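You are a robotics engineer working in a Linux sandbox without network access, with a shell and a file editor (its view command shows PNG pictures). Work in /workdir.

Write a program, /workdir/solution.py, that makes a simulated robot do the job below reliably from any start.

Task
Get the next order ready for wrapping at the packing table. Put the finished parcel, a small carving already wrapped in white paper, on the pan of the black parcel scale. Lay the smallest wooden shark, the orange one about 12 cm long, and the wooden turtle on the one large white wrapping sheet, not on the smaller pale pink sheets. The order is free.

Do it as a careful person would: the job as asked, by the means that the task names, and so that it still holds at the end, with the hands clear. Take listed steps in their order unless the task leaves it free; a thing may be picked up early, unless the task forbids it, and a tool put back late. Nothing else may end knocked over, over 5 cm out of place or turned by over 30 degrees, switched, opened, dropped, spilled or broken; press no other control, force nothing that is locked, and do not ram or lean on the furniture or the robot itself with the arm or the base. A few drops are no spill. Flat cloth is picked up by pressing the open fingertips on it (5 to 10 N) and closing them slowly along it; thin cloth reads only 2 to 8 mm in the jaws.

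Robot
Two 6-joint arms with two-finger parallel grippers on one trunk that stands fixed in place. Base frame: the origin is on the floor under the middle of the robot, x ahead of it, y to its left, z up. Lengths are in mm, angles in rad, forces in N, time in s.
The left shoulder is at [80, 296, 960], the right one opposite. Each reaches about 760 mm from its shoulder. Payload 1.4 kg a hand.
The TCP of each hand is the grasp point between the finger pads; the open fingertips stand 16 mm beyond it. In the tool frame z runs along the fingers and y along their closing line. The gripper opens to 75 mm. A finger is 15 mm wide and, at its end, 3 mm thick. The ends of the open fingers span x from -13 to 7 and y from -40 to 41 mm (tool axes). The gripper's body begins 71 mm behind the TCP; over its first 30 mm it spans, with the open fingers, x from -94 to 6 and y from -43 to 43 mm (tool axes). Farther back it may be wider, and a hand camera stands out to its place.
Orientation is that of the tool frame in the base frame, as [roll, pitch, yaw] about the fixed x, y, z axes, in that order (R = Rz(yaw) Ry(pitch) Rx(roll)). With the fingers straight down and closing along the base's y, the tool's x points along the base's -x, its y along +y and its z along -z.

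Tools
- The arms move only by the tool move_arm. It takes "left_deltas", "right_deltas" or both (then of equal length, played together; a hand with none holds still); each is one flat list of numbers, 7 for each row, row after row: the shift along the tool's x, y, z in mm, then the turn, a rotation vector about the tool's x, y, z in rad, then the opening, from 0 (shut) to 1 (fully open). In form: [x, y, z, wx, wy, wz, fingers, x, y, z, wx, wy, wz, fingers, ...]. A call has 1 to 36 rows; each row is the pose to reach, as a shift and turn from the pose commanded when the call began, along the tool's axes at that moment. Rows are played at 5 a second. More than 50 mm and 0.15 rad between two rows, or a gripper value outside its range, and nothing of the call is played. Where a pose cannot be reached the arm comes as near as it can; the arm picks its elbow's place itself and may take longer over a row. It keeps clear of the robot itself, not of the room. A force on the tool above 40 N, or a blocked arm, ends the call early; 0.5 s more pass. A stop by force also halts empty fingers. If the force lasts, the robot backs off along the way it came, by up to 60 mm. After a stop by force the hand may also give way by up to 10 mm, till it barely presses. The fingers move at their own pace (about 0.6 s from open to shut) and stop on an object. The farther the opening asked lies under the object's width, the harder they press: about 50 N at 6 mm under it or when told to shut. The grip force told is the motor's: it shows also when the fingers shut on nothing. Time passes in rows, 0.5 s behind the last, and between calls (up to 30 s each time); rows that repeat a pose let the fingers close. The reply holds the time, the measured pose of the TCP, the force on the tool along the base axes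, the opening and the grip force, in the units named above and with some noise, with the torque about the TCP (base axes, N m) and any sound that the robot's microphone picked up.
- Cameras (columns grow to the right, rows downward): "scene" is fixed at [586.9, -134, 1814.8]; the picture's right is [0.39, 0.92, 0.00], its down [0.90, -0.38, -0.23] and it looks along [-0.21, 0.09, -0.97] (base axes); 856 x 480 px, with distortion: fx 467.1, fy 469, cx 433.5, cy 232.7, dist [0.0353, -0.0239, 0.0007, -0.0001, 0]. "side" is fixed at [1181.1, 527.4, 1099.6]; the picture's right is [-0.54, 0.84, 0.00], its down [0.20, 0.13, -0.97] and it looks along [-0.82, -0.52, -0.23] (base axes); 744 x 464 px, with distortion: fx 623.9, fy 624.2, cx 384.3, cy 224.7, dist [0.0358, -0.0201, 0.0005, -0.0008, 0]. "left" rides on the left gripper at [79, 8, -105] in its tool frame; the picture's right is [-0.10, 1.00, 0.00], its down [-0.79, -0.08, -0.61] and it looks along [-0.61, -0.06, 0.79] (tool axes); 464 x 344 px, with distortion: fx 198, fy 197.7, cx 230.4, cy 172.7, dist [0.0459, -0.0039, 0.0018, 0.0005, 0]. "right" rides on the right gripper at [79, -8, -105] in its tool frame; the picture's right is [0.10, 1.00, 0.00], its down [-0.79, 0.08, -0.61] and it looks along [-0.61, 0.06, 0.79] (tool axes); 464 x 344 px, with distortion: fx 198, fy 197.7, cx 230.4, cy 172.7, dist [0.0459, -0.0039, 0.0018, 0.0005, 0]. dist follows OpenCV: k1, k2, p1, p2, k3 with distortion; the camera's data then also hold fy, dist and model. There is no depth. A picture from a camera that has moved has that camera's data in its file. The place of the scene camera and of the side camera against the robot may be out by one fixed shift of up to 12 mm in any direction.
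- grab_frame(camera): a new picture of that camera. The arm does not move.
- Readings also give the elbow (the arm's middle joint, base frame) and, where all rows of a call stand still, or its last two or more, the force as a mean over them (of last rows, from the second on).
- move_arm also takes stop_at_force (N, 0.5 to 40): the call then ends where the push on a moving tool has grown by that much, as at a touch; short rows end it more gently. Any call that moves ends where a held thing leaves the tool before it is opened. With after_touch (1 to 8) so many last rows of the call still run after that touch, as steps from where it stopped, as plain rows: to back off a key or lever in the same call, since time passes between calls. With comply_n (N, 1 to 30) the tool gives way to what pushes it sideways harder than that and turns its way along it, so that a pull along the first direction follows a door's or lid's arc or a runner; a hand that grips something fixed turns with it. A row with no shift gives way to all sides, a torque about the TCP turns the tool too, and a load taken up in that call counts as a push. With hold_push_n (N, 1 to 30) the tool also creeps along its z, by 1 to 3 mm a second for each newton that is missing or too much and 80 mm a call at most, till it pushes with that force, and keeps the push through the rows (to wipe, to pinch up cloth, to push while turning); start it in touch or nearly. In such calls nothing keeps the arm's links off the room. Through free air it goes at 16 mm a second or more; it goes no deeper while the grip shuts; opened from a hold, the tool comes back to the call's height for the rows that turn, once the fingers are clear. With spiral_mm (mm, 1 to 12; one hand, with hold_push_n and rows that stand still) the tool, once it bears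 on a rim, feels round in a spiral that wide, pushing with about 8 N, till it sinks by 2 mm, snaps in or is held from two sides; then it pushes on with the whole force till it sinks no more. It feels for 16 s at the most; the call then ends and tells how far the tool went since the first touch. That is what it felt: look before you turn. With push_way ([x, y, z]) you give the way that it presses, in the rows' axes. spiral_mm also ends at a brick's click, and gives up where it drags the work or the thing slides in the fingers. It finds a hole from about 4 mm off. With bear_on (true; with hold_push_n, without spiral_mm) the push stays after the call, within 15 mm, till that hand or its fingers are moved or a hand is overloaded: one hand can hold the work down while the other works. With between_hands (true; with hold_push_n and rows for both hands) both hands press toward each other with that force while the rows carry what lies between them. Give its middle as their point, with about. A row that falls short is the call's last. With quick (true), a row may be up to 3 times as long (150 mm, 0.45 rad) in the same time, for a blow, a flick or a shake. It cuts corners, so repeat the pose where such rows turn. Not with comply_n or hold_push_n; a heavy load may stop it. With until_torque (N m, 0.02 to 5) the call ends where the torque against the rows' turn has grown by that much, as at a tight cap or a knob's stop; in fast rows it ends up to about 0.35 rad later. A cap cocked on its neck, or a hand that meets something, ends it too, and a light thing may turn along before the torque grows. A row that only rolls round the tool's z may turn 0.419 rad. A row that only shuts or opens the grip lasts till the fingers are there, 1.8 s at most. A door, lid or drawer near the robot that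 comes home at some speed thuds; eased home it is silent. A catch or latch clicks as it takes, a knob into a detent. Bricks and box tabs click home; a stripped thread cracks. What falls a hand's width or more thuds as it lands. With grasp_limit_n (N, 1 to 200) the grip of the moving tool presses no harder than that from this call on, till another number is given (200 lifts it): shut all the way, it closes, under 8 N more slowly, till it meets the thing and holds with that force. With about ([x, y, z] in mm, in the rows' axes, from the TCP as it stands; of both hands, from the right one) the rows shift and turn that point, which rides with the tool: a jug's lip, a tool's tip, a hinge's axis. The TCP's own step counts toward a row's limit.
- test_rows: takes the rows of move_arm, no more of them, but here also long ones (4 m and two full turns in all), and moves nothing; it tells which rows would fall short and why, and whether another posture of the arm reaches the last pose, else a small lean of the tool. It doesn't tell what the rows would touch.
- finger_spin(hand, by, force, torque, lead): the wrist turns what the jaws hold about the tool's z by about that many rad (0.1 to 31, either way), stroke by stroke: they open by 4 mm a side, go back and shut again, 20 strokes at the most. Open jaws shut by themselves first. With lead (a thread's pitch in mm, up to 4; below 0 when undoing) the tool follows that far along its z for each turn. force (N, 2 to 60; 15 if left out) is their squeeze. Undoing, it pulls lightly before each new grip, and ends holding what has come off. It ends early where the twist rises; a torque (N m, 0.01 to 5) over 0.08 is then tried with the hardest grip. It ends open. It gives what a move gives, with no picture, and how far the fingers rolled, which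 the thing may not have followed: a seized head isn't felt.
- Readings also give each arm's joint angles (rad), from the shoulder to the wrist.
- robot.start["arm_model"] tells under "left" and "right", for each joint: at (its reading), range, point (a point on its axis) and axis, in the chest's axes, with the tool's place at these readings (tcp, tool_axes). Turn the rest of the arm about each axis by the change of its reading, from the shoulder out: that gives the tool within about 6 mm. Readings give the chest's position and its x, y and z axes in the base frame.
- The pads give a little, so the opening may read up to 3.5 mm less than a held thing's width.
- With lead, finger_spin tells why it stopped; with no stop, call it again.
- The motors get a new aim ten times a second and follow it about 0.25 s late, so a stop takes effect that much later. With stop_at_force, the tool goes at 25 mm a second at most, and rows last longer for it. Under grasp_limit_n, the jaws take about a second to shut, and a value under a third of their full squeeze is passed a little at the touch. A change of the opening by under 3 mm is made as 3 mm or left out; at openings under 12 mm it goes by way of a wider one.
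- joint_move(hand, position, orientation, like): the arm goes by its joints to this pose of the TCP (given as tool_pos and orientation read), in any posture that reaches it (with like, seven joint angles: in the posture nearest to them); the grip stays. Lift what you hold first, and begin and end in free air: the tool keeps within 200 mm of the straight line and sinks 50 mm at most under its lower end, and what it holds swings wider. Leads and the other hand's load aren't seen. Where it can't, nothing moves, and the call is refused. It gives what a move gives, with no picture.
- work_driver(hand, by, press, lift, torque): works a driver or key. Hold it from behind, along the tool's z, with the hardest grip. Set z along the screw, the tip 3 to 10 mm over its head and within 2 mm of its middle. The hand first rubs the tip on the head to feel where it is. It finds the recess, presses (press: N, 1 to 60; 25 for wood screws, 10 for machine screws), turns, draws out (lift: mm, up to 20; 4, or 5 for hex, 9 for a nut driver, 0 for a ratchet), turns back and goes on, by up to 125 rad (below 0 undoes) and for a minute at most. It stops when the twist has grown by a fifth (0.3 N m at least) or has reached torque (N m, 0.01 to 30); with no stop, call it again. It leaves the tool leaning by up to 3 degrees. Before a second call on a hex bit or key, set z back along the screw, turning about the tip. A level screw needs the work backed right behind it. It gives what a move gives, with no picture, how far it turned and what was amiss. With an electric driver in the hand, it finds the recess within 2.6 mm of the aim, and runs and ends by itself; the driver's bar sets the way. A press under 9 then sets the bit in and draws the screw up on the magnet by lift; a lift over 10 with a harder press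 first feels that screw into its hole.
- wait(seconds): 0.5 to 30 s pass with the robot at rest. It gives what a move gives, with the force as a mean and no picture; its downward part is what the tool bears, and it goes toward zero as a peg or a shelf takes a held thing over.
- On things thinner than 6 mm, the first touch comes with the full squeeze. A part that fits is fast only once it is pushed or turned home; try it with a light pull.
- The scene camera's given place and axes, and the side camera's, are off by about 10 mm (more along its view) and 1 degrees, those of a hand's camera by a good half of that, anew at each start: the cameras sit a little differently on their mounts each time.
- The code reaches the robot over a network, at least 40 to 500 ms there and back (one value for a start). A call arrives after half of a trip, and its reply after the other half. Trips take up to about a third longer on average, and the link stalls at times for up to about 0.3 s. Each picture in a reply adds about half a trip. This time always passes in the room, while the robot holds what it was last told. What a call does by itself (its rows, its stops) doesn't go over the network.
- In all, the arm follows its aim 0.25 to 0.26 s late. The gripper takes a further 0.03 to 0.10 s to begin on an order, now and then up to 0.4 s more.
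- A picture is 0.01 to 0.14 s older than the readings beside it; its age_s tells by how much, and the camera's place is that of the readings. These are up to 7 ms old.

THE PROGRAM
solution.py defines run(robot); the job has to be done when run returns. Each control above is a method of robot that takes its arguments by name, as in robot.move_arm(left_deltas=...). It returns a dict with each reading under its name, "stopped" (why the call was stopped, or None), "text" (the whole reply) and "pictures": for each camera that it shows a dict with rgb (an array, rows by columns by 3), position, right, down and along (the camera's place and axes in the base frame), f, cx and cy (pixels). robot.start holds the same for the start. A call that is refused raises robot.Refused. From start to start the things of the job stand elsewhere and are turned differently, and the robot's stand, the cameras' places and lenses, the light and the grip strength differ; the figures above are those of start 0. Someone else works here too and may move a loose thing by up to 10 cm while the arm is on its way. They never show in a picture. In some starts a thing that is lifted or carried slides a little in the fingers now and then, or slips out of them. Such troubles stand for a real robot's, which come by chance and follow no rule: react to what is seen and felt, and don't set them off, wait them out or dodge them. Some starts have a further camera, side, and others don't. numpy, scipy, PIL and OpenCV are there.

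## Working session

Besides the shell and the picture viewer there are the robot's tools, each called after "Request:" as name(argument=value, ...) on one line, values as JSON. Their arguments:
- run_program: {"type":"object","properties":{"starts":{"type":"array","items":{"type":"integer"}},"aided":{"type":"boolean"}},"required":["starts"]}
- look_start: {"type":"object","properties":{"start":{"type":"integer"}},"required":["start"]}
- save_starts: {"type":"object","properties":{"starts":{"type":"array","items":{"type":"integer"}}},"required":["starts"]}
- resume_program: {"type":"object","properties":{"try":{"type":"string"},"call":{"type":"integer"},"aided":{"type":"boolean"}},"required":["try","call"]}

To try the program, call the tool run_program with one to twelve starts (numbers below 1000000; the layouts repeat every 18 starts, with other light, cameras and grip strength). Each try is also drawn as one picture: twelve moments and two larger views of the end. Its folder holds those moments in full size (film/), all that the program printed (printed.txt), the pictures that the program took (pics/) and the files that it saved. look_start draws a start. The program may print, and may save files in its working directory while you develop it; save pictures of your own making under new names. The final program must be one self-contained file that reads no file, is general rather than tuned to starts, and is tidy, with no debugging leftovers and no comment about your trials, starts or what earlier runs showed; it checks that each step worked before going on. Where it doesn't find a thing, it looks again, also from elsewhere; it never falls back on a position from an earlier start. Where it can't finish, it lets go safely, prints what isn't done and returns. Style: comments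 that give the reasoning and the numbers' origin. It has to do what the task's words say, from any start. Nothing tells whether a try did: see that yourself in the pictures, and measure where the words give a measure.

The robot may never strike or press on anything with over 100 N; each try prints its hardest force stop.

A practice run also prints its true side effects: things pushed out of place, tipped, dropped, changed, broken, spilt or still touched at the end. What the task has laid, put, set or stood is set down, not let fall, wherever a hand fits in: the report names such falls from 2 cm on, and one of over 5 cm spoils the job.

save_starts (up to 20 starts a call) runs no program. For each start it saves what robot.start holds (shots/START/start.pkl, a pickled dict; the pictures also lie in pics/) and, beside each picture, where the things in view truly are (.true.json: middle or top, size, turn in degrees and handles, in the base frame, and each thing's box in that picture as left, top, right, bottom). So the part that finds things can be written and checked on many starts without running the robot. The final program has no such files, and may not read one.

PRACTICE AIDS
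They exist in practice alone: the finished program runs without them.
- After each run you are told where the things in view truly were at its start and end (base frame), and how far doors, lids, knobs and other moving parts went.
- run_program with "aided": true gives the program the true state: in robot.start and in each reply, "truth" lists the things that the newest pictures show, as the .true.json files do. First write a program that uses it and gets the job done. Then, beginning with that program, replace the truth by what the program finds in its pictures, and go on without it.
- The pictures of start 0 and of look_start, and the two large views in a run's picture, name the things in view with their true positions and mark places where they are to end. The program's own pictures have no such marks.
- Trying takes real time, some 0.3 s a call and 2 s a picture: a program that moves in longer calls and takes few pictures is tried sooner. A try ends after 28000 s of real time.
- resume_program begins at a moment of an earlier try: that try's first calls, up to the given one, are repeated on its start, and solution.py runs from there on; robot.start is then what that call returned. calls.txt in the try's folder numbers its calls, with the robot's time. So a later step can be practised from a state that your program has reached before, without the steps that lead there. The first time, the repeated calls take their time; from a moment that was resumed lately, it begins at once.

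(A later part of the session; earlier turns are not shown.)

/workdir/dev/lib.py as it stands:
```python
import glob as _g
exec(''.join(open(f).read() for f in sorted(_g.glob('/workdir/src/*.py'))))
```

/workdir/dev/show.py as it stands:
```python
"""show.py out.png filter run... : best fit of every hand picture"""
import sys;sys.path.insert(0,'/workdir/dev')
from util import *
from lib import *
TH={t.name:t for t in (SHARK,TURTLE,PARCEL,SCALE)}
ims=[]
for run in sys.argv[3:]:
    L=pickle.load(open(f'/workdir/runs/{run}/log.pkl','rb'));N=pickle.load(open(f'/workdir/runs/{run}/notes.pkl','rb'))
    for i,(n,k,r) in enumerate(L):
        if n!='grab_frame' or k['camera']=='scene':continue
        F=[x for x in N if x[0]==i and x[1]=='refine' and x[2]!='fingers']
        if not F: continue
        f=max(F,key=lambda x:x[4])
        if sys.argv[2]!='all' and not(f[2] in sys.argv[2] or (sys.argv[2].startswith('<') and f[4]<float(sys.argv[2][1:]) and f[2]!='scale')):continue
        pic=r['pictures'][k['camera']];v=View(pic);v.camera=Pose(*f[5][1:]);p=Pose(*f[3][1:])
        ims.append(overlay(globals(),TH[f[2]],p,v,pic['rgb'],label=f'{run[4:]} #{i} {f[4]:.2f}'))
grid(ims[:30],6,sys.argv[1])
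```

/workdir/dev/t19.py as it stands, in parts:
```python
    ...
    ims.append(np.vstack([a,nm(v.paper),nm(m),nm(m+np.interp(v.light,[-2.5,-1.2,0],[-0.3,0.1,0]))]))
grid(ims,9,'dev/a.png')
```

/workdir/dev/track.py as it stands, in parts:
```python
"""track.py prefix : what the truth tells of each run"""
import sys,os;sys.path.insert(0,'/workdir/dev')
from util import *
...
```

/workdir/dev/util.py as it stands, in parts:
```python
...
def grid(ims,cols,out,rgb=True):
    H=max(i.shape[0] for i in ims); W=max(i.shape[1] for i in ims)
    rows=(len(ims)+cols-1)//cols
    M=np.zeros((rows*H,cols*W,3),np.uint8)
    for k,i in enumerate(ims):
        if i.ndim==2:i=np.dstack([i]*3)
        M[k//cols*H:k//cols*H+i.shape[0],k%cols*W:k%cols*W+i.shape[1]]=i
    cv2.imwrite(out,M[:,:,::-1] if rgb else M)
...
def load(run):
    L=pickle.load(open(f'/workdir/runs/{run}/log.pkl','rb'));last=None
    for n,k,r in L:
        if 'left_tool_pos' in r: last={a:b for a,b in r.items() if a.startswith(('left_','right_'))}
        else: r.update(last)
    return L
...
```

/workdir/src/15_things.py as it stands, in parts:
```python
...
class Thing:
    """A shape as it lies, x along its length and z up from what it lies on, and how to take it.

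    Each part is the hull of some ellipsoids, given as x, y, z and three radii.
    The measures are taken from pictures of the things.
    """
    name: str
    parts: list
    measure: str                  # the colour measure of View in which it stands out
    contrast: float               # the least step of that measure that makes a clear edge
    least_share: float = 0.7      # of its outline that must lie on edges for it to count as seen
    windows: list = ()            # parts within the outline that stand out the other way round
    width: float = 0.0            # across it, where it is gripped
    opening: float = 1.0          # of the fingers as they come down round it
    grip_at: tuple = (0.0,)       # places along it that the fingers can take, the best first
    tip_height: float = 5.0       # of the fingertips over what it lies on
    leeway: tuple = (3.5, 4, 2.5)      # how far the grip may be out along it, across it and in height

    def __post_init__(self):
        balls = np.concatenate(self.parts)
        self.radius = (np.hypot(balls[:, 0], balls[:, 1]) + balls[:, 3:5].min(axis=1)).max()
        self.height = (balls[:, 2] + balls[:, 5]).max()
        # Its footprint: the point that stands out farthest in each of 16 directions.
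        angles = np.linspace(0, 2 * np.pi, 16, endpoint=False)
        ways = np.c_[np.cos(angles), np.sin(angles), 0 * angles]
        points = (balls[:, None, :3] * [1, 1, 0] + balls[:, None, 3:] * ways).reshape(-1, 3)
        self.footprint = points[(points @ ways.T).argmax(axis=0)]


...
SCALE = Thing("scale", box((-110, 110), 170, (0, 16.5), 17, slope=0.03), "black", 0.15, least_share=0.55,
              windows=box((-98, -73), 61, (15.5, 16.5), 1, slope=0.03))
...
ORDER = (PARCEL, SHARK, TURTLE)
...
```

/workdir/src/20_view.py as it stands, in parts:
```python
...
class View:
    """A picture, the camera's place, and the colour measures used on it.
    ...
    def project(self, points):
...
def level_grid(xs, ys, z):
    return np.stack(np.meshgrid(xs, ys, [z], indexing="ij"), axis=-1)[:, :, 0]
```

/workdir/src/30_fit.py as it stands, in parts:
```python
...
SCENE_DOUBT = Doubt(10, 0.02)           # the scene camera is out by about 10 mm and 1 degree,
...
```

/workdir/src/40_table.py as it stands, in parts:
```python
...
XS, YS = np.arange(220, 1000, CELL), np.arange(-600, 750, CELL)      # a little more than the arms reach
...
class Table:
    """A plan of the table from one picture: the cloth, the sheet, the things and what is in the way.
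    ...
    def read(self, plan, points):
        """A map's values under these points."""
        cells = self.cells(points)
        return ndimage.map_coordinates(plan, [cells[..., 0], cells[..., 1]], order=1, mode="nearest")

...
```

Request:
run_program(starts=[8,10,11,12,13,14,15,16,17,5], aided=true)

```text
start 8: the program ran to its end; ended at 731 s after 288 calls; force stops 0; side effects: none; picture: runs/009_start8/film.png
truly, at the start (base frame, mm): carving wrapped in paper middle [705.0, -290.0, 766.0], turned -29.0 degrees; parcel scale pan top [447.0, -300.0, 767.0], turned -90.0 degrees; wooden orange shark carving middle [438.0, 333.0, 768.0], turned 62.0 degrees; white wrapping sheet middle [565.0, 49.0, 750.0], its own corners [[414.0, 248.0, 750.0], [448.0, -174.0, 750.0], [685.0, -157.0, 750.0], [717.0, 270.0, 751.0]], 100% lying open; wooden turtle carving middle [446.0, 502.0, 762.0], turned 80.0 degrees; parcel scale tare button middle [343.0, -355.0, 764.0], slid to -0.0 (shut 0.0, open 2.0); parcel scale middle [430.0, -300.0, 757.0], turned -90.0 degrees; wooden pale shark carving middle [652.0, 352.0, 781.0], turned 18.0 degrees; wooden humpback whale carving middle [666.0, 329.0, 769.0], turned 19.0 degrees; wooden dark shark carving middle [675.0, 387.0, 764.0], turned 7.0 degrees; large sealed carton middle [656.0, -597.0, 885.0], turned -86.0 degrees
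truly, at the end (base frame, mm): carving wrapped in paper middle [705.0, -290.0, 766.0], turned -29.0 degrees; parcel scale pan top [447.0, -300.0, 767.0], turned -90.0 degrees; wooden orange shark carving middle [513.0, 3.0, 768.0], turned -58.0 degrees; white wrapping sheet middle [565.0, 48.0, 750.0], its own corners [[414.0, 247.0, 750.0], [448.0, -175.0, 750.0], [685.0, -158.0, 750.0], [717.0, 269.0, 751.0]], 100% lying open; wooden turtle carving middle [520.0, 140.0, 762.0], turned 92.0 degrees; parcel scale tare button middle [343.0, -355.0, 764.0], slid to -0.0 (shut 0.0, open 2.0); parcel scale middle [430.0, -300.0, 757.0], turned -90.0 degrees
truly, parts that move: parcel scale tare button slides from 0 (shut) to 2 (open) mm: -0 at the start, -0 to -0 on the way, -0 at the end
parcel: the scale is not to be seen
turtle: it is no longer where it was
parcel: the scale is not to be seen
parcel: the scale is not to be seen
parcel: the scale is not to be seen
parcel: the scale is not to be seen
parcel: the scale is not to be seen
Not done: the parcel is not in its place

start 10: the program ran to its end; ended at 292 s after 173 calls; force stops 0; side effects: none; picture: runs/009_start10/film.png
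truly, at the start (base frame, mm): carving wrapped in paper middle [579.0, -326.0, 766.0], turned -88.0 degrees; parcel scale pan top [397.0, -300.0, 767.0], turned -90.0 degrees; wooden orange shark carving middle [388.0, 372.0, 768.0], turned 10.0 degrees; white wrapping sheet middle [515.0, 49.0, 750.0], its own corners [[364.0, 248.0, 750.0], [398.0, -174.0, 750.0], [635.0, -157.0, 750.0], [667.0, 270.0, 751.0]], 100% lying open; wooden turtle carving middle [395.0, 468.0, 762.0], turned -80.0 degrees; parcel scale tare button middle [293.0, -355.0, 764.0], slid to -0.0 (shut 0.0, open 2.0); parcel scale middle [380.0, -300.0, 757.0], turned -90.0 degrees; wooden pale shark carving middle [602.0, 352.0, 781.0], turned 18.0 degrees; wooden humpback whale carving middle [616.0, 329.0, 769.0], turned 19.0 degrees; large sealed carton middle [606.0, -597.0, 885.0], turned -86.0 degrees; wooden dark shark carving middle [625.0, 387.0, 764.0], turned 7.0 degrees
truly, at the end (base frame, mm): carving wrapped in paper middle [400.0, -297.0, 783.0], turned -172.0 degrees; parcel scale pan top [397.0, -300.0, 767.0], turned -90.0 degrees; wooden orange shark carving middle [437.0, 128.0, 766.0], turned -77.0 degrees; white wrapping sheet middle [520.0, 45.0, 750.0], its own corners [[383.0, 253.0, 750.0], [388.0, -170.0, 750.0], [625.0, -169.0, 750.0], [687.0, 255.0, 751.0]], 100% lying open; wooden turtle carving middle [496.0, 0.0, 762.0], turned 29.0 degrees; parcel scale tare button middle [293.0, -355.0, 764.0], slid to -0.0 (shut 0.0, open 2.0); parcel scale middle [380.0, -300.0, 757.0], turned -90.0 degrees; large sealed carton middle [606.0, -597.0, 885.0], turned -86.0 degrees
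truly, parts that move: parcel scale tare button slides from 0 (shut) to 2 (open) mm: -0 at the start, -0 to -0 on the way, -0 at the end; tall table carton front long flap turns from 0 (shut) to 110 (open) degrees: -0 at the start, -0 to -0 on the way, -0 at the end; tall table carton second short flap turns from 0 (shut) to 110 (open) degrees: -0 at the start, -0 to -0 on the way, -0 at the end; tall table carton first short flap turns from 0 (shut) to 110 (open) degrees: -0 at the start, -0 to -0 on the way, -0 at the end; tall table carton back long flap turns from 0 (shut) to 110 (open) degrees: -0 at the start, -0 to -0 on the way, -0 at the end; flat table carton second short flap turns from 0 (shut) to 110 (open) degrees: -0 at the start, -0 to -0 on the way, -0 at the end; flat table carton front long flap turns from 0 (shut) to 110 (open) degrees: -0 at the start, -0 to -0 on the way, -0 at the end
parcel: the hand's camera doesn't show it
shark: it slipped out of the fingers
parcel: the hand's camera doesn't show it
Done: the parcel is on the scale, the shark and the turtle are on the white sheet.

start 11: the program ran to its end; ended at 209 s after 133 calls; force stops 0; side effects: none; picture: runs/009_start11/film.png
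truly, at the start (base frame, mm): carving wrapped in paper middle [642.0, -313.0, 766.0], turned 148.0 degrees; parcel scale pan top [447.0, -300.0, 767.0], turned -90.0 degrees; wooden orange shark carving middle [409.0, 375.0, 768.0], turned 119.0 degrees; white wrapping sheet middle [565.0, 49.0, 750.0], its own corners [[414.0, 248.0, 750.0], [448.0, -174.0, 750.0], [685.0, -157.0, 750.0], [717.0, 270.0, 751.0]], 100% lying open; wooden turtle carving middle [493.0, 524.0, 762.0], turned -104.0 degrees; parcel scale tare button middle [343.0, -355.0, 764.0], slid to -0.0 (shut 0.0, open 2.0); parcel scale middle [430.0, -300.0, 757.0], turned -90.0 degrees; large sealed carton middle [656.0, -597.0, 885.0], turned -86.0 degrees; wooden pale shark carving middle [652.0, 352.0, 781.0], turned 18.0 degrees; wooden humpback whale carving middle [666.0, 329.0, 769.0], turned 19.0 degrees
truly, at the end (base frame, mm): carving wrapped in paper middle [445.0, -302.0, 782.0], turned 179.0 degrees; parcel scale pan top [447.0, -300.0, 767.0], turned -90.0 degrees; wooden orange shark carving middle [500.0, 53.0, 768.0], turned 79.0 degrees; white wrapping sheet middle [565.0, 49.0, 750.0], its own corners [[415.0, 248.0, 750.0], [447.0, -174.0, 750.0], [684.0, -158.0, 750.0], [718.0, 269.0, 751.0]], 100% lying open; wooden turtle carving middle [549.0, 162.0, 762.0], turned 135.0 degrees; parcel scale tare button middle [343.0, -355.0, 764.0], slid to -0.0 (shut 0.0, open 2.0); parcel scale middle [430.0, -300.0, 757.0], turned -90.0 degrees
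truly, parts that move: parcel scale tare button slides from 0 (shut) to 2 (open) mm: -0 at the start, -0 to -0 on the way, -0 at the end; tall table carton front long flap turns from 0 (shut) to 110 (open) degrees: -0 at the start, -0 to -0 on the way, -0 at the end; tall table carton second short flap turns from 0 (shut) to 110 (open) degrees: -0 at the start, -0 to -0 on the way, -0 at the end; tall table carton first short flap turns from 0 (shut) to 110 (open) degrees: -0 at the start, -0 to -0 on the way, -0 at the end; tall table carton back long flap turns from 0 (shut) to 110 (open) degrees: -0 at the start, -0 to -0 on the way, -0 at the end; flat table carton second short flap turns from 0 (shut) to 110 (open) degrees: -0 at the start, -0 to -0 on the way, -0 at the end; flat table carton front long flap turns from 0 (shut) to 110 (open) degrees: -0 at the start, -0 to -0 on the way, -0 at the end
parcel: no grip can be reached
parcel: no grip can be reached
parcel: no grip can be reached
Done: the parcel is on the scale, the shark and the turtle are on the white sheet.

start 12: the program ran to its end; ended at 651 s after 252 calls; force stops 0; side effects: none; picture: runs/009_start12/film.png
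truly, at the start (base frame, mm): carving wrapped in paper middle [577.0, -217.0, 766.0], turned 162.0 degrees; parcel scale pan top [397.0, -300.0, 767.0], turned -90.0 degrees; wooden orange shark carving middle [379.0, 341.0, 768.0], turned 21.0 degrees; white wrapping sheet middle [515.0, 49.0, 750.0], its own corners [[364.0, 248.0, 750.0], [398.0, -174.0, 750.0], [635.0, -157.0, 750.0], [667.0, 270.0, 751.0]], 100% lying open; wooden turtle carving middle [348.0, 461.0, 762.0], turned -4.0 degrees; parcel scale tare button middle [293.0, -355.0, 764.0], slid to -0.0 (shut 0.0, open 2.0); parcel scale middle [380.0, -300.0, 757.0], turned -90.0 degrees; large sealed carton middle [606.0, -597.0, 885.0], turned -86.0 degrees; wooden pale shark carving middle [602.0, 352.0, 781.0], turned 18.0 degrees; wooden humpback whale carving middle [616.0, 329.0, 769.0], turned 19.0 degrees; wooden dark shark carving middle [625.0, 387.0, 764.0], turned 7.0 degrees
truly, at the end (base frame, mm): carving wrapped in paper middle [577.0, -217.0, 766.0], turned 162.0 degrees; parcel scale pan top [397.0, -300.0, 767.0], turned -90.0 degrees; wooden orange shark carving middle [458.0, -37.0, 768.0], turned -74.0 degrees; white wrapping sheet middle [515.0, 50.0, 750.0], its own corners [[364.0, 249.0, 750.0], [397.0, -174.0, 750.0], [634.0, -157.0, 750.0], [667.0, 270.0, 751.0]], 100% lying open; wooden turtle carving middle [451.0, 107.0, 762.0], turned -60.0 degrees; parcel scale tare button middle [293.0, -355.0, 764.0], slid to -0.0 (shut 0.0, open 2.0); parcel scale middle [380.0, -300.0, 757.0], turned -90.0 degrees; large sealed carton middle [606.0, -597.0, 885.0], turned -86.0 degrees
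truly, parts that move: parcel scale tare button slides from 0 (shut) to 2 (open) mm: -0 at the start, -0 to -0 on the way, -0 at the end; deep floor carton second short flap turns from 0 (shut) to 112 (open) degrees: 112 at the start, 112 to 112 on the way, 112 at the end
parcel: the scale is not to be seen
parcel: the scale is not to be seen
parcel: the scale is not to be seen
parcel: the scale is not to be seen
parcel: the scale is not to be seen
parcel: the scale is not to be seen
Not done: the parcel is not in its place

start 13: the program ran to its end; ended at 212 s after 135 calls; force stops 0; side effects: none; picture: runs/009_start13/film.png
truly, at the start (base frame, mm): carving wrapped in paper middle [641.0, -248.0, 766.0], turned -51.0 degrees; parcel scale pan top [447.0, -300.0, 767.0], turned -90.0 degrees; wooden orange shark carving middle [456.0, 342.0, 768.0], turned -24.0 degrees; white wrapping sheet middle [565.0, 49.0, 750.0], its own corners [[414.0, 248.0, 750.0], [448.0, -174.0, 750.0], [685.0, -157.0, 750.0], [717.0, 270.0, 751.0]], 100% lying open; wooden turtle carving middle [471.0, 529.0, 762.0], turned -71.0 degrees; parcel scale tare button middle [343.0, -355.0, 764.0], slid to -0.0 (shut 0.0, open 2.0); parcel scale middle [430.0, -300.0, 757.0], turned -90.0 degrees; wooden pale shark carving middle [652.0, 352.0, 781.0], turned 18.0 degrees; wooden humpback whale carving middle [666.0, 329.0, 769.0], turned 19.0 degrees; large sealed carton middle [656.0, -597.0, 885.0], turned -86.0 degrees; wooden dark shark carving middle [675.0, 387.0, 764.0], turned 7.0 degrees
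truly, at the end (base frame, mm): carving wrapped in paper middle [459.0, -300.0, 783.0], turned 1.0 degrees; parcel scale pan top [447.0, -300.0, 767.0], turned -90.0 degrees; wooden orange shark carving middle [501.0, 26.0, 768.0], turned -77.0 degrees; white wrapping sheet middle [565.0, 49.0, 750.0], its own corners [[414.0, 247.0, 750.0], [449.0, -175.0, 750.0], [686.0, -157.0, 750.0], [716.0, 270.0, 751.0]], 100% lying open; wooden turtle carving middle [537.0, 163.0, 762.0], turned -93.0 degrees; parcel scale tare button middle [343.0, -355.0, 764.0], slid to -0.0 (shut 0.0, open 2.0); parcel scale middle [430.0, -300.0, 757.0], turned -90.0 degrees
truly, parts that move: parcel scale tare button slides from 0 (shut) to 2 (open) mm: -0 at the start, -0 to -0 on the way, -0 at the end; tall table carton front long flap turns from 0 (shut) to 110 (open) degrees: -0 at the start, -0 to -0 on the way, -0 at the end; tall table carton second short flap turns from 0 (shut) to 110 (open) degrees: -0 at the start, -0 to -0 on the way, -0 at the end; tall table carton first short flap turns from 0 (shut) to 110 (open) degrees: -0 at the start, -0 to -0 on the way, -0 at the end; flat table carton front long flap turns from 0 (shut) to 110 (open) degrees: -0 at the start, -0 to -0 on the way, -0 at the end; flat table carton second short flap turns from 0 (shut) to 110 (open) degrees: -0 at the start, -0 to -0 on the way, -0 at the end; tall table carton back long flap turns from 0 (shut) to 110 (open) degrees: -0 at the start, -0 to -0 on the way, -0 at the end
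turtle: it is no longer where it was
Done: the parcel is on the scale, the shark and the turtle are on the white sheet.

start 14: the program ran to its end; ended at 209 s after 137 calls; force stops 0; side effects: none; picture: runs/009_start14/film.png
truly, at the start (base frame, mm): carving wrapped in paper middle [627.0, -222.0, 766.0], turned 163.0 degrees; parcel scale pan top [397.0, -300.0, 767.0], turned -90.0 degrees; wooden orange shark carving middle [369.0, 357.0, 768.0], turned 18.0 degrees; white wrapping sheet middle [515.0, 49.0, 750.0], its own corners [[364.0, 248.0, 750.0], [398.0, -174.0, 750.0], [635.0, -157.0, 750.0], [667.0, 270.0, 751.0]], 100% lying open; wooden turtle carving middle [415.0, 502.0, 762.0], turned 71.0 degrees; parcel scale tare button middle [293.0, -355.0, 764.0], slid to -0.0 (shut 0.0, open 2.0); parcel scale middle [380.0, -300.0, 757.0], turned -90.0 degrees; large sealed carton middle [606.0, -597.0, 885.0], turned -86.0 degrees; wooden pale shark carving middle [602.0, 352.0, 781.0], turned 18.0 degrees; wooden humpback whale carving middle [616.0, 329.0, 769.0], turned 19.0 degrees; wooden dark shark carving middle [625.0, 387.0, 764.0], turned 7.0 degrees
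truly, at the end (base frame, mm): carving wrapped in paper middle [389.0, -297.0, 782.0], turned 89.0 degrees; parcel scale pan top [397.0, -300.0, 767.0], turned -90.0 degrees; wooden orange shark carving middle [478.0, 136.0, 766.0], turned 37.0 degrees; white wrapping sheet middle [514.0, 57.0, 750.0], its own corners [[356.0, 251.0, 750.0], [403.0, -170.0, 750.0], [640.0, -145.0, 750.0], [658.0, 283.0, 751.0]], 100% lying open; wooden turtle carving middle [467.0, 38.0, 762.0], turned 82.0 degrees; parcel scale tare button middle [293.0, -355.0, 764.0], slid to -0.0 (shut 0.0, open 2.0); parcel scale middle [380.0, -300.0, 757.0], turned -90.0 degrees; large sealed carton middle [606.0, -597.0, 885.0], turned -86.0 degrees
truly, parts that move: parcel scale tare button slides from 0 (shut) to 2 (open) mm: -0 at the start, -0 to -0 on the way, -0 at the end; tall table carton front long flap turns from 0 (shut) to 110 (open) degrees: -0 at the start, -0 to -0 on the way, -0 at the end; tall table carton first short flap turns from 0 (shut) to 110 (open) degrees: -0 at the start, -0 to -0 on the way, -0 at the end; tall table carton back long flap turns from 0 (shut) to 110 (open) degrees: -0 at the start, -0 to -0 on the way, -0 at the end; flat table carton front long flap turns from 0 (shut) to 110 (open) degrees: -0 at the start, -0 to -0 on the way, -0 at the end; flat table carton second short flap turns from 0 (shut) to 110 (open) degrees: -0 at the start, -0 to -0 on the way, -0 at the end; flat table carton back long flap turns from 0 (shut) to 110 (open) degrees: -0 at the start, -0 to -0 on the way, -0 at the end; deep floor carton second short flap turns from 0 (shut) to 112 (open) degrees: 112 at the start, 112 to 112 on the way, 112 at the end
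shark: it slipped out of the fingers
Done: the parcel is on the scale, the shark and the turtle are on the white sheet.

start 15: the program ran to its end; ended at 661 s after 249 calls; force stops 0; side effects: none; picture: runs/009_start15/film.png
truly, at the start (base frame, mm): carving wrapped in paper middle [568.0, -299.0, 766.0], turned -92.0 degrees; parcel scale pan top [397.0, -300.0, 767.0], turned -90.0 degrees; wooden orange shark carving middle [362.0, 366.0, 768.0], turned 175.0 degrees; white wrapping sheet middle [515.0, 49.0, 750.0], its own corners [[364.0, 248.0, 750.0], [398.0, -174.0, 750.0], [635.0, -157.0, 750.0], [667.0, 270.0, 751.0]], 100% lying open; wooden turtle carving middle [384.0, 499.0, 762.0], turned 62.0 degrees; parcel scale tare button middle [293.0, -355.0, 764.0], slid to -0.0 (shut 0.0, open 2.0); parcel scale middle [380.0, -300.0, 757.0], turned -90.0 degrees; large sealed carton middle [606.0, -597.0, 885.0], turned -86.0 degrees; wooden pale shark carving middle [602.0, 352.0, 781.0], turned 18.0 degrees; wooden humpback whale carving middle [616.0, 329.0, 769.0], turned 19.0 degrees
truly, at the end (base frame, mm): carving wrapped in paper middle [568.0, -299.0, 766.0], turned -92.0 degrees; parcel scale pan top [397.0, -300.0, 767.0], turned -90.0 degrees; wooden orange shark carving middle [473.0, -8.0, 768.0], turned -106.0 degrees; white wrapping sheet middle [515.0, 49.0, 750.0], its own corners [[364.0, 248.0, 750.0], [398.0, -174.0, 750.0], [635.0, -157.0, 750.0], [667.0, 270.0, 751.0]], 100% lying open; wooden turtle carving middle [457.0, 146.0, 762.0], turned 71.0 degrees; parcel scale tare button middle [293.0, -355.0, 764.0], slid to -0.0 (shut 0.0, open 2.0); parcel scale middle [380.0, -300.0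, 757.0], turned -90.0 degrees; large sealed carton middle [606.0, -597.0, 885.0], turned -86.0 degrees
truly, parts that move: parcel scale tare button slides from 0 (shut) to 2 (open) mm: -0 at the start, -0 to -0 on the way, -0 at the end
parcel: the scale is not to be seen
parcel: the scale is not to be seen
parcel: the scale is not to be seen
parcel: the scale is not to be seen
parcel: the scale is not to be seen
parcel: the scale is not to be seen
Not done: the parcel is not in its place

start 16: the program ran to its end; ended at 190 s after 116 calls; force stops 0; side effects: none; picture: runs/009_start16/film.png
truly, at the start (base frame, mm): carving wrapped in paper middle [569.0, -237.0, 766.0], turned 136.0 degrees; parcel scale pan top [397.0, -300.0, 767.0], turned -90.0 degrees; wooden orange shark carving middle [368.0, 306.0, 768.0], turned -1.0 degrees; white wrapping sheet middle [515.0, 49.0, 750.0], its own corners [[364.0, 248.0, 750.0], [398.0, -174.0, 750.0], [635.0, -157.0, 750.0], [667.0, 270.0, 751.0]], 100% lying open; wooden turtle carving middle [382.0, 467.0, 762.0], turned -32.0 degrees; parcel scale tare button middle [293.0, -355.0, 764.0], slid to -0.0 (shut 0.0, open 2.0); parcel scale middle [380.0, -300.0, 757.0], turned -90.0 degrees; wooden pale shark carving middle [602.0, 352.0, 781.0], turned 18.0 degrees; wooden humpback whale carving middle [616.0, 329.0, 769.0], turned 19.0 degrees; large sealed carton middle [606.0, -597.0, 885.0], turned -86.0 degrees; wooden dark shark carving middle [625.0, 387.0, 764.0], turned 7.0 degrees
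truly, at the end (base frame, mm): carving wrapped in paper middle [395.0, -299.0, 782.0], turned 179.0 degrees; parcel scale pan top [397.0, -300.0, 767.0], turned -90.0 degrees; wooden orange shark carving middle [447.0, -20.0, 768.0], turned -71.0 degrees; white wrapping sheet middle [515.0, 49.0, 750.0], its own corners [[364.0, 248.0, 750.0], [398.0, -174.0, 750.0], [635.0, -157.0, 750.0], [667.0, 270.0, 751.0]], 100% lying open; wooden turtle carving middle [458.0, 132.0, 762.0], turned 79.0 degrees; parcel scale tare button middle [293.0, -355.0, 764.0], slid to -0.0 (shut 0.0, open 2.0); parcel scale middle [380.0, -300.0, 757.0], turned -90.0 degrees; large sealed carton middle [606.0, -597.0, 885.0], turned -86.0 degrees
truly, parts that move: parcel scale tare button slides from 0 (shut) to 2 (open) mm: -0 at the start, -0 to -0 on the way, -0 at the end; tall table carton front long flap turns from 0 (shut) to 110 (open) degrees: -0 at the start, -0 to -0 on the way, -0 at the end; tall table carton second short flap turns from 0 (shut) to 110 (open) degrees: -0 at the start, -0 to -0 on the way, -0 at the end; tall table carton first short flap turns from 0 (shut) to 110 (open) degrees: -0 at the start, -0 to -0 on the way, -0 at the end; flat table carton front long flap turns from 0 (shut) to 110 (open) degrees: -0 at the start, -0 to -0 on the way, -0 at the end; tall table carton back long flap turns from 0 (shut) to 110 (open) degrees: -0 at the start, -0 to -0 on the way, -0 at the end; flat table carton second short flap turns from 0 (shut) to 110 (open) degrees: -0 at the start, -0 to -0 on the way, -0 at the end; deep floor carton second short flap turns from 0 (shut) to 112 (open) degrees: 112 at the start, 112 to 112 on the way, 112 at the end
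Done: the parcel is on the scale, the shark and the turtle are on the white sheet.

start 17: the program ran to its end; ended at 272 s after 174 calls; force stops 0; side effects: none; picture: runs/009_start17/film.png
truly, at the start (base frame, mm): carving wrapped in paper middle [665.0, -262.0, 766.0], turned -175.0 degrees; parcel scale pan top [447.0, -300.0, 767.0], turned -90.0 degrees; wooden orange shark carving middle [400.0, 387.0, 768.0], turned 77.0 degrees; white wrapping sheet middle [565.0, 49.0, 750.0], its own corners [[414.0, 248.0, 750.0], [448.0, -174.0, 750.0], [685.0, -157.0, 750.0], [717.0, 270.0, 751.0]], 100% lying open; wooden turtle carving middle [438.0, 530.0, 762.0], turned -38.0 degrees; parcel scale tare button middle [343.0, -355.0, 764.0], slid to -0.0 (shut 0.0, open 2.0); parcel scale middle [430.0, -300.0, 757.0], turned -90.0 degrees; large sealed carton middle [656.0, -597.0, 885.0], turned -86.0 degrees
truly, at the end (base frame, mm): carving wrapped in paper middle [446.0, -300.0, 782.0], turned 180.0 degrees; parcel scale pan top [447.0, -300.0, 767.0], turned -90.0 degrees; wooden orange shark carving middle [498.0, 73.0, 768.0], turned 78.0 degrees; white wrapping sheet middle [565.0, 49.0, 750.0], its own corners [[414.0, 247.0, 750.0], [448.0, -175.0, 750.0], [685.0, -157.0, 750.0], [717.0, 270.0, 751.0]], 100% lying open; wooden turtle carving middle [584.0, 171.0, 762.0], turned -179.0 degrees; parcel scale tare button middle [343.0, -355.0, 764.0], slid to -0.0 (shut 0.0, open 2.0); parcel scale middle [430.0, -300.0, 757.0], turned -90.0 degrees
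truly, parts that move: parcel scale tare button slides from 0 (shut) to 2 (open) mm: -0 at the start, -0 to -0 on the way, -0 at the end; tall table carton front long flap turns from 0 (shut) to 110 (open) degrees: -0 at the start, -0 to -0 on the way, -0 at the end; tall table carton second short flap turns from 0 (shut) to 110 (open) degrees: -0 at the start, -0 to -0 on the way, -0 at the end; tall table carton first short flap turns from 0 (shut) to 110 (open) degrees: -0 at the start, -0 to -0 on the way, -0 at the end; tall table carton back long flap turns from 0 (shut) to 110 (open) degrees: -0 at the start, -0 to -0 on the way, -0 at the end; flat table carton second short flap turns from 0 (shut) to 110 (open) degrees: -0 at the start, -0 to -0 on the way, -0 at the end; flat table carton front long flap turns from 0 (shut) to 110 (open) degrees: -0 at the start, -0 to -0 on the way, -0 at the end
parcel: it is no longer where it was
turtle: it slipped out of the fingers
turtle: it slipped out of the fingers
Done: the parcel is on the scale, the shark and the turtle are on the white sheet.

start 5: the program ran to its end; ended at 738 s after 255 calls; force stops 0; side effects: none; picture: runs/009_start5/film.png
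truly, at the start (base frame, mm): carving wrapped in paper middle [662.0, -203.0, 766.0], turned -32.0 degrees; parcel scale pan top [447.0, -250.0, 767.0], turned -90.0 degrees; wooden orange shark carving middle [412.0, 379.0, 768.0], turned -110.0 degrees; white wrapping sheet middle [565.0, 99.0, 750.0], its own corners [[414.0, 298.0, 750.0], [448.0, -124.0, 750.0], [685.0, -107.0, 750.0], [717.0, 320.0, 751.0]], 100% lying open; wooden turtle carving middle [410.0, 525.0, 762.0], turned -90.0 degrees; parcel scale tare button middle [343.0, -305.0, 764.0], slid to -0.0 (shut 0.0, open 2.0); parcel scale middle [430.0, -250.0, 757.0], turned -90.0 degrees; large sealed carton middle [655.0, -551.0, 885.0], turned -85.0 degrees; wooden humpback whale carving middle [666.0, 379.0, 769.0], turned 19.0 degrees; wooden pale shark carving middle [652.0, 402.0, 781.0], turned 18.0 degrees; wooden dark shark carving middle [675.0, 437.0, 764.0], turned 7.0 degrees
truly, at the end (base frame, mm): carving wrapped in paper middle [662.0, -203.0, 766.0], turned -32.0 degrees; parcel scale pan top [447.0, -250.0, 767.0], turned -90.0 degrees; wooden orange shark carving middle [503.0, 83.0, 768.0], turned -106.0 degrees; white wrapping sheet middle [562.0, 99.0, 750.0], its own corners [[413.0, 300.0, 750.0], [443.0, -123.0, 750.0], [680.0, -108.0, 750.0], [716.0, 318.0, 751.0]], 100% lying open; wooden turtle carving middle [542.0, 211.0, 762.0], turned -92.0 degrees; parcel scale tare button middle [343.0, -305.0, 764.0], slid to -0.0 (shut 0.0, open 2.0); parcel scale middle [430.0, -250.0, 757.0], turned -90.0 degrees; large sealed carton middle [655.0, -551.0, 885.0], turned -85.0 degrees
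truly, parts that move: parcel scale tare button slides from 0 (shut) to 2 (open) mm: -0 at the start, -0 to -0 on the way, -0 at the end
parcel: the scale is not to be seen
parcel: the scale is not to be seen
parcel: the scale is not to be seen
parcel: the scale is not to be seen
parcel: the scale is not to be seen
parcel: the scale is not to be seen
Not done: the parcel is not in its place
```

```bash
cd /workdir; cat > dev/sc.py <<'E'
"""sc.py run:call ... : the Table of logged scene pictures"""
import sys;sys.path.insert(0,'/workdir/dev')
from util import *
import lib
from lib import *
REC=[];r0=lib.refine
def rec(th,p,v,*a):
    o=r0(th,p,v,*a);REC.append((th,*o));return o
lib.refine=rec
ims=[]
for a in sys.argv[1:]:
    run,idx=a.split(':');L=load(run);S=[i for i,(n,k,r) in enumerate(L) if k.get('camera')=='scene']
    for j in map(int,idx.split(',')):
        pic=L[S[j]][2]['pictures']['scene'];v=View(pic);REC.clear();t=Table(v,SCENE_DOUBT)
        u=v.project(level_grid(np.arange(XS[0],XS[-1],1.5),np.arange(YS[0],YS[-1],1.5),750)).astype(np.float32)
        im=cv2.remap(pic['rgb'],u[...,0],u[...,1],cv2.INTER_LINEAR)
        for m,c in [(t.top,(0,255,0)),(t.sheet,(0,0,255))]+[(d,(255,0,255) if isinstance(k,str) else (0,255,255)) for k,(d,_) in t.obstacles.items()]:
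            if m is not None: cv2.drawContours(im,[2*q for q in cv2.findContours((m>0).astype(np.uint8),cv2.RETR_LIST,cv2.CHAIN_APPROX_SIMPLE)[0]],-1,c,1)
        cv2.putText(im,f'{run} #{S[j]}',(5,500),0,.7,(0,255,0),2);ims.append(im)
        for th in (SCALE,*ORDER):
            R=sorted([x for x in REC if x[0] is th],key=lambda x:-x[2]);o=[]
            for x in R:
                if all(np.linalg.norm(x[1].at[:2]-q[:2])>40 for q in o): o.append(np.r_[x[1].at[:2],x[2],t.read(t.top,x[1].at[None])])
            print(run,j,th.name,th in t.poses,*[f'({q[0]:.0f},{q[1]:.0f}) {q[2]:.2f} in{q[3]:.0f}' for q in o[:2]])
grid(ims,2,'dev/a.png')
E
python dev/sc.py 009_start8:0 009_start12:0 009_start15:0 009_start5:0
```

```text
009_start8 0 scale False (433,-316) 0.82 in-16 (1038,-185) 0.57 in-38
009_start8 0 parcel True (705,-301) 0.95 in104 (364,401) 0.79 in24
009_start8 0 shark True (435,316) 0.98 in95 (707,334) 0.68 in207
009_start8 0 turtle True (433,483) 0.90 in96
009_start12 0 scale False (365,-295) 0.86 in-17 (977,-186) 0.55 in-56
009_start12 0 parcel True (562,-216) 0.99 in180 (324,522) 0.87 in26
009_start12 0 shark True (379,342) 1.00 in87 (641,373) 0.62 in173
009_start12 0 turtle True (342,469) 0.93 in47
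009_start15 0 scale False (372,-306) 0.61 in-41 (417,-308) 0.48 in-16
009_start15 0 parcel True (553,-305) 0.99 in65 (330,440) 0.65 in35
009_start15 0 shark True (353,364) 0.94 in58 (542,309) 0.68 in236
009_start15 0 turtle True (376,487) 0.93 in79
009_start5 0 scale False (449,-245) 0.88 in-15 (1061,-136) 0.54 in-27
009_start5 0 parcel True (678,-201) 1.00 in144 (401,571) 0.77 in28
009_start5 0 shark True (431,384) 0.95 in59 (719,427) 0.69 in242
009_start5 0 turtle True (436,533) 0.89 in63
```

View /workdir/dev/a.png

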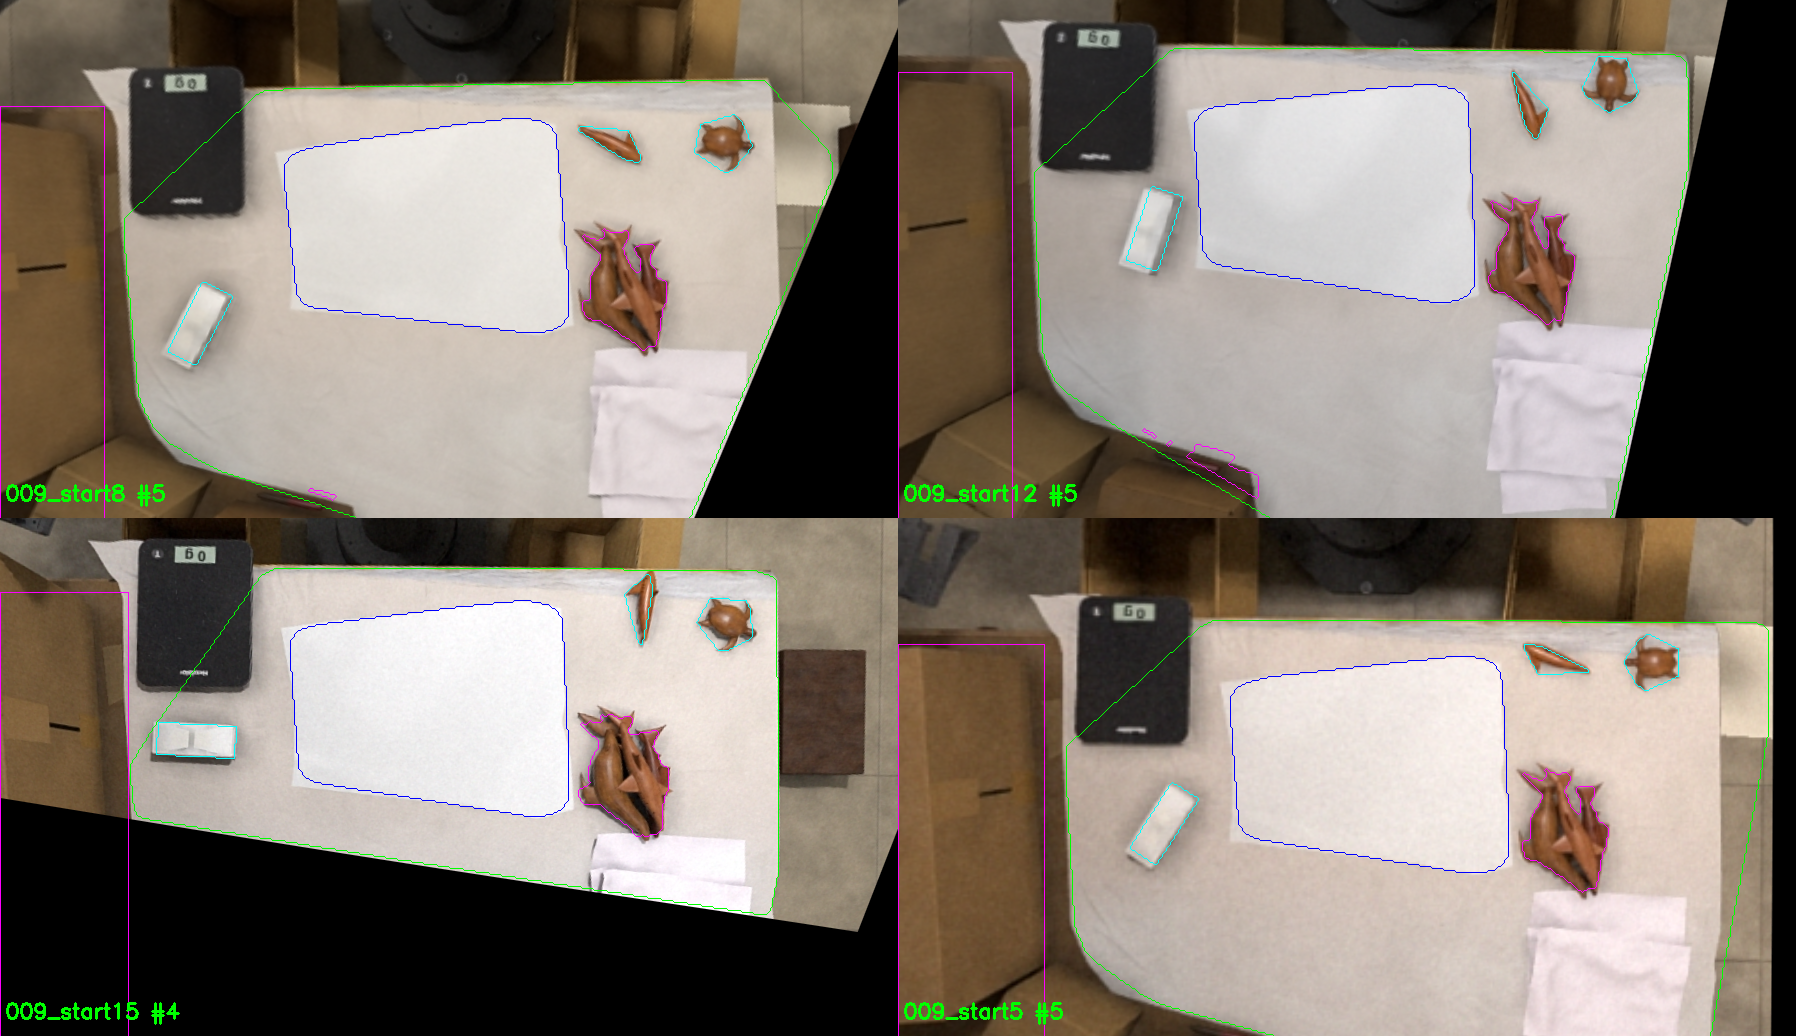

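```bash
cd /workdir; python dev/track.py 009 | cut -c1-160; for r in 009_start10 009_start11 009_start17; do echo == $r; python dev/tell.py $r sight,grip | grep -v "shark\|turtle"; done 2>&1 | cut -c1-170; python dev/show.py dev/a.png '<0.7' 009_start10 009_start11 009_start17 009_start13 009_start14 009_start16
```

```text
009_start5 high {'parcel': 0, 'shark': 38, 'turtle': 38} pan miss [215  47] sheet [-3  0] scale [0 0]
009_start8 high {'parcel': 0, 'shark': 43, 'turtle': 38} pan miss [258  10] sheet [ 0 -1] scale [0 0] 
    #108 turtle moved [446, 502, 762, 80, 1]->[459, 444, 762, 108, 1]
009_start10 high {'parcel': 51, 'shark': 36, 'turtle': 34} pan miss [3 3] sheet [ 5 -4] scale [0 0] 
    #36 shark fell [384, 369, 798, 11, 18]->[393, 317, 766, 8, 107]
009_start11 high {'parcel': 42, 'shark': 38, 'turtle': 41} pan miss [-2 -2] sheet [0 0] scale [0 0]
009_start12 high {'parcel': 0, 'shark': 37, 'turtle': 34} pan miss [180  83] sheet [0 1] scale [0 0]
009_start13 high {'parcel': 45, 'shark': 38, 'turtle': 36} pan miss [12  0] sheet [0 0] scale [0 0] 
    #93 turtle moved [471, 529, 762, -71, 1]->[475, 445, 762, -68, 1]
009_start14 high {'parcel': 24, 'shark': 39, 'turtle': 39} pan miss [-8  3] sheet [-1  8] scale [0 0] 
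    #58 shark fell [382, 296, 800, 5, 17]->[389, 263, 766, 15, 107]
009_start15 high {'parcel': 0, 'shark': 38, 'turtle': 38} pan miss [171   1] sheet [0 0] scale [0 0]
009_start16 high {'parcel': 39, 'shark': 37, 'turtle': 32} pan miss [-2  1] sheet [0 0] scale [0 0]
009_start17 high {'parcel': 36, 'shark': 36, 'turtle': 38} pan miss [-1  0] sheet [0 0] scale [0 0] 
    #73 turtle fell [434, 526, 777, -38, 2]->[426, 532, 762, -38, 1] 
    #131 turtle fell [421, 527, 792, -38, 2]->[427, 506, 762, -60, 1]
== 009_start10
11 sight scale exp [ 386.7 -338.3  750. ] 1.1 seen [ 380.9 -296.8  747.9] -3.1 0.76 slant [ 1.3 -0.2] 0.43 true [380.0, -300.0] -90.0
11 grip l parcel 3333.3 None
11 grip r parcel 4.4 [  4.4   1.5  28.4   0.  -15.   -5. ]
15 sight parcel exp [ 575.8 -323.5  750. ] 92.7 seen [ 577.5 -332.9  749.7] 88.3 0.67 slant [2.9 0.9] 0.69 true [579.0, -326.0] -88.0
15 grip r parcel 6.3 [ 14.2   2.   28.4   7.  -15.   -5. ]
17 sight parcel exp [ 577.5 -332.9  749.7] 88.3 seen None 0.58 slant [2.9 0.9] 0.68 true [579.0, -326.0] -88.0
92 sight scale exp [ 397.  -311.1  750. ] 1.1 seen [ 377.3 -295.6  746.7] -3.1 0.79 slant [ 1.5 -0.8] 0.5 true [380.0, -300.0] -90.0
92 grip l parcel 3333.3 None
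92 grip r parcel 3.6 [  4.4   1.5  28.4   0.  -15.   -5. ]
96 sight parcel exp [ 572.2 -322.1  750. ] 92.7 seen None 0.60 slant [ 1.5 -0.8] 0.69 true [579.0, -326.0] -88.0
137 sight scale exp [ 401.5 -309.9  750. ] 1.1 seen [ 376.  -296.   746.1] -3.1 0.76 slant [ 1.7 -1. ] 0.51 true [380.0, -300.0] -90.0
137 grip l parcel 3333.3 None
137 grip r parcel 3.4 [  4.4   1.5  28.4   0.  -15.   -5. ]
140 sight parcel exp [ 570.9 -322.5  750. ] 92.7 seen [ 576.  -330.3  749.1] 88.2 0.62 slant [ 2.7 -0.3] 0.68 true [579.0, -326.0] -88.0
140 grip r parcel 5.4 [ 14.2   2.   28.4   7.  -15.   -5. ]
142 sight parcel exp [ 576.  -330.3  749.1] 88.2 seen [ 576.  -332.2  748.5] 89.0 0.62 slant [ 3.  -0.1] 0.68 true [579.0, -326.0] -88.0
144 sight parcel exp [ 576.  -332.2  748.5] 89.0 seen [ 576.2 -333.4  745.4] 89.8 0.71 slant [ 3.2 -0. ] 0.67 true [579.0, -326.0] -88.0
147 sight parcel exp [ 576.2 -333.4  745.4] 89.8 seen [ 577.7 -332.3  744.7] 88.4 0.56 slant [ 2. -0.] 0.63 true [579.0, -326.0] -88.0
== 009_start11
11 sight scale exp [ 430.5 -297.5  750. ] 0.6 seen [ 426.5 -300.7  744.9] -1.5 0.80 slant [-0.6  2.2] 0.63 true [430.0, -300.0] -90.0
11 grip l parcel 3333.3 None
11 grip r parcel 3.1 [-9.   0.  24.8  0.  35.   0. ]
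14 sight parcel exp [ 632.9 -309.3  750. ] -31.2 seen [ 643.1 -313.   738. ] -33.8 0.70 slant [-1.8  0.1] 0.64 true [642.0, -313.0] 148.0
14 grip r parcel 4.2 [-19.5  -1.7  28.4   0.   30.    5. ]
16 sight parcel exp [ 643.1 -313.   738. ] -33.8 seen [ 646.1 -314.7  734.2] -34.6 0.74 slant [-2.2  0.1] 0.63 true [642.0, -313.0] 148.0
18 sight parcel exp [ 646.1 -314.7  734.2] -34.6 seen [ 648.  -316.4  738.5] -34.6 0.79 slant [-2.   1.1] 0.57 true [642.0, -313.0] 148.0
21 sight parcel exp [ 648.  -316.4  738.5] -34.6 seen [ 647.  -315.8  741. ] -33.8 0.80 slant [-1.1  1.8] 0.4 true [642.0, -313.0] 148.0
118 sight scale exp [ 444.9 -315.   750. ] 0.6 seen [ 428.5 -297.3  747.4] -1.4 0.75 slant [-1.   2.9] 0.62 true [430.0, -300.0] -90.0
118 grip l parcel 3333.3 None
118 grip r parcel 3333.3 None
124 sight scale exp [ 428.7 -297.5  750. ] 0.6 seen [ 426.3 -298.6  744.9] -1.3 0.83 slant [-0.9  2.2] 0.62 true [430.0, -300.0] -90.0
124 grip l parcel 3333.3 None
124 grip r parcel 3333.3 None
130 sight scale exp [ 426.2 -298.6  750. ] 0.6 seen [ 426.4 -298.2  745. ] -1.2 0.80 slant [-0.8  2.2] 0.63 true [430.0, -300.0] -90.0
130 grip l parcel 3333.3 None
130 grip r parcel 3333.3 None
== 009_start17
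11 sight scale exp [ 434.7 -294.5  750. ] 0.0 seen [ 426.2 -300.1  745.1] -0.7 0.87 slant [-0.5 -0.4] 0.55 true [430.0, -300.0] -90.0
11 grip l parcel 3333.3 None
11 grip r parcel 2.8 [  9.   -0.   24.8 180.   35.    0. ]
14 sight parcel exp [ 657.2 -258.9  750. ] -175.2 seen [ 674.4 -259.6  744.7] -175.0 0.83 slant [-0.7  1.1] 0.6 true [665.0, -262.0] -175.0
14 grip r parcel 5.3 [ 19.   -0.   24.8 180.   35.    0. ]
16 sight parcel exp [ 674.4 -259.6  744.7] -175.0 seen [ 674.  -260.9  743.6] -174.4 0.79 slant [-0.9  0.8] 0.61 true [665.0, -262.0] -175.0
18 sight parcel exp [ 674.  -260.9  743.6] -174.4 seen [ 672.9 -261.9  743.3] -174.7 0.72 slant [-0.6  1.5] 0.6 true [665.0, -262.0] -175.0
21 sight parcel exp [ 672.9 -261.9  743.3] -174.7 seen None 0.42 slant [-0.6  1.5] 0.55 true [665.0, -262.0] -175.0
83 sight scale exp [ 429.6 -287.4  750. ] 0.0 seen [ 425.5 -299.2  745.1] -0.3 0.89 slant [-0.5 -0.6] 0.53 true [430.0, -300.0] -90.0
83 grip l parcel 3333.3 None
83 grip r parcel 2.8 [-9.   0.  24.8  0.  35.   0. ]
86 sight parcel exp [ 656.2 -258.5  750. ] 4.2 seen [ 673.1 -259.3  745. ] 5.4 0.79 slant [-0.6  0.6] 0.6 true [665.0, -262.0] -175.0
86 grip r parcel 4.8 [-19.    0.   24.8   0.   35.    0. ]
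88 sight parcel exp [ 673.1 -259.3  745. ] 5.4 seen [ 673.5 -261.9  743.9] 5.1 0.82 slant [-0.9  0.9] 0.61 true [665.0, -262.0] -175.0
90 sight parcel exp [ 673.5 -261.9  743.9] 5.1 seen [ 672.6 -262.1  743.6] 5.4 0.71 slant [-0.6  1.1] 0.6 true [665.0, -262.0] -175.0
93 sight parcel exp [ 672.6 -262.1  743.6] 5.4 seen [ 669.1 -263.8  747.6] 1.8 0.52 slant [-0.5 -2.3] 0.57 true [665.0, -262.0] -175.0
```

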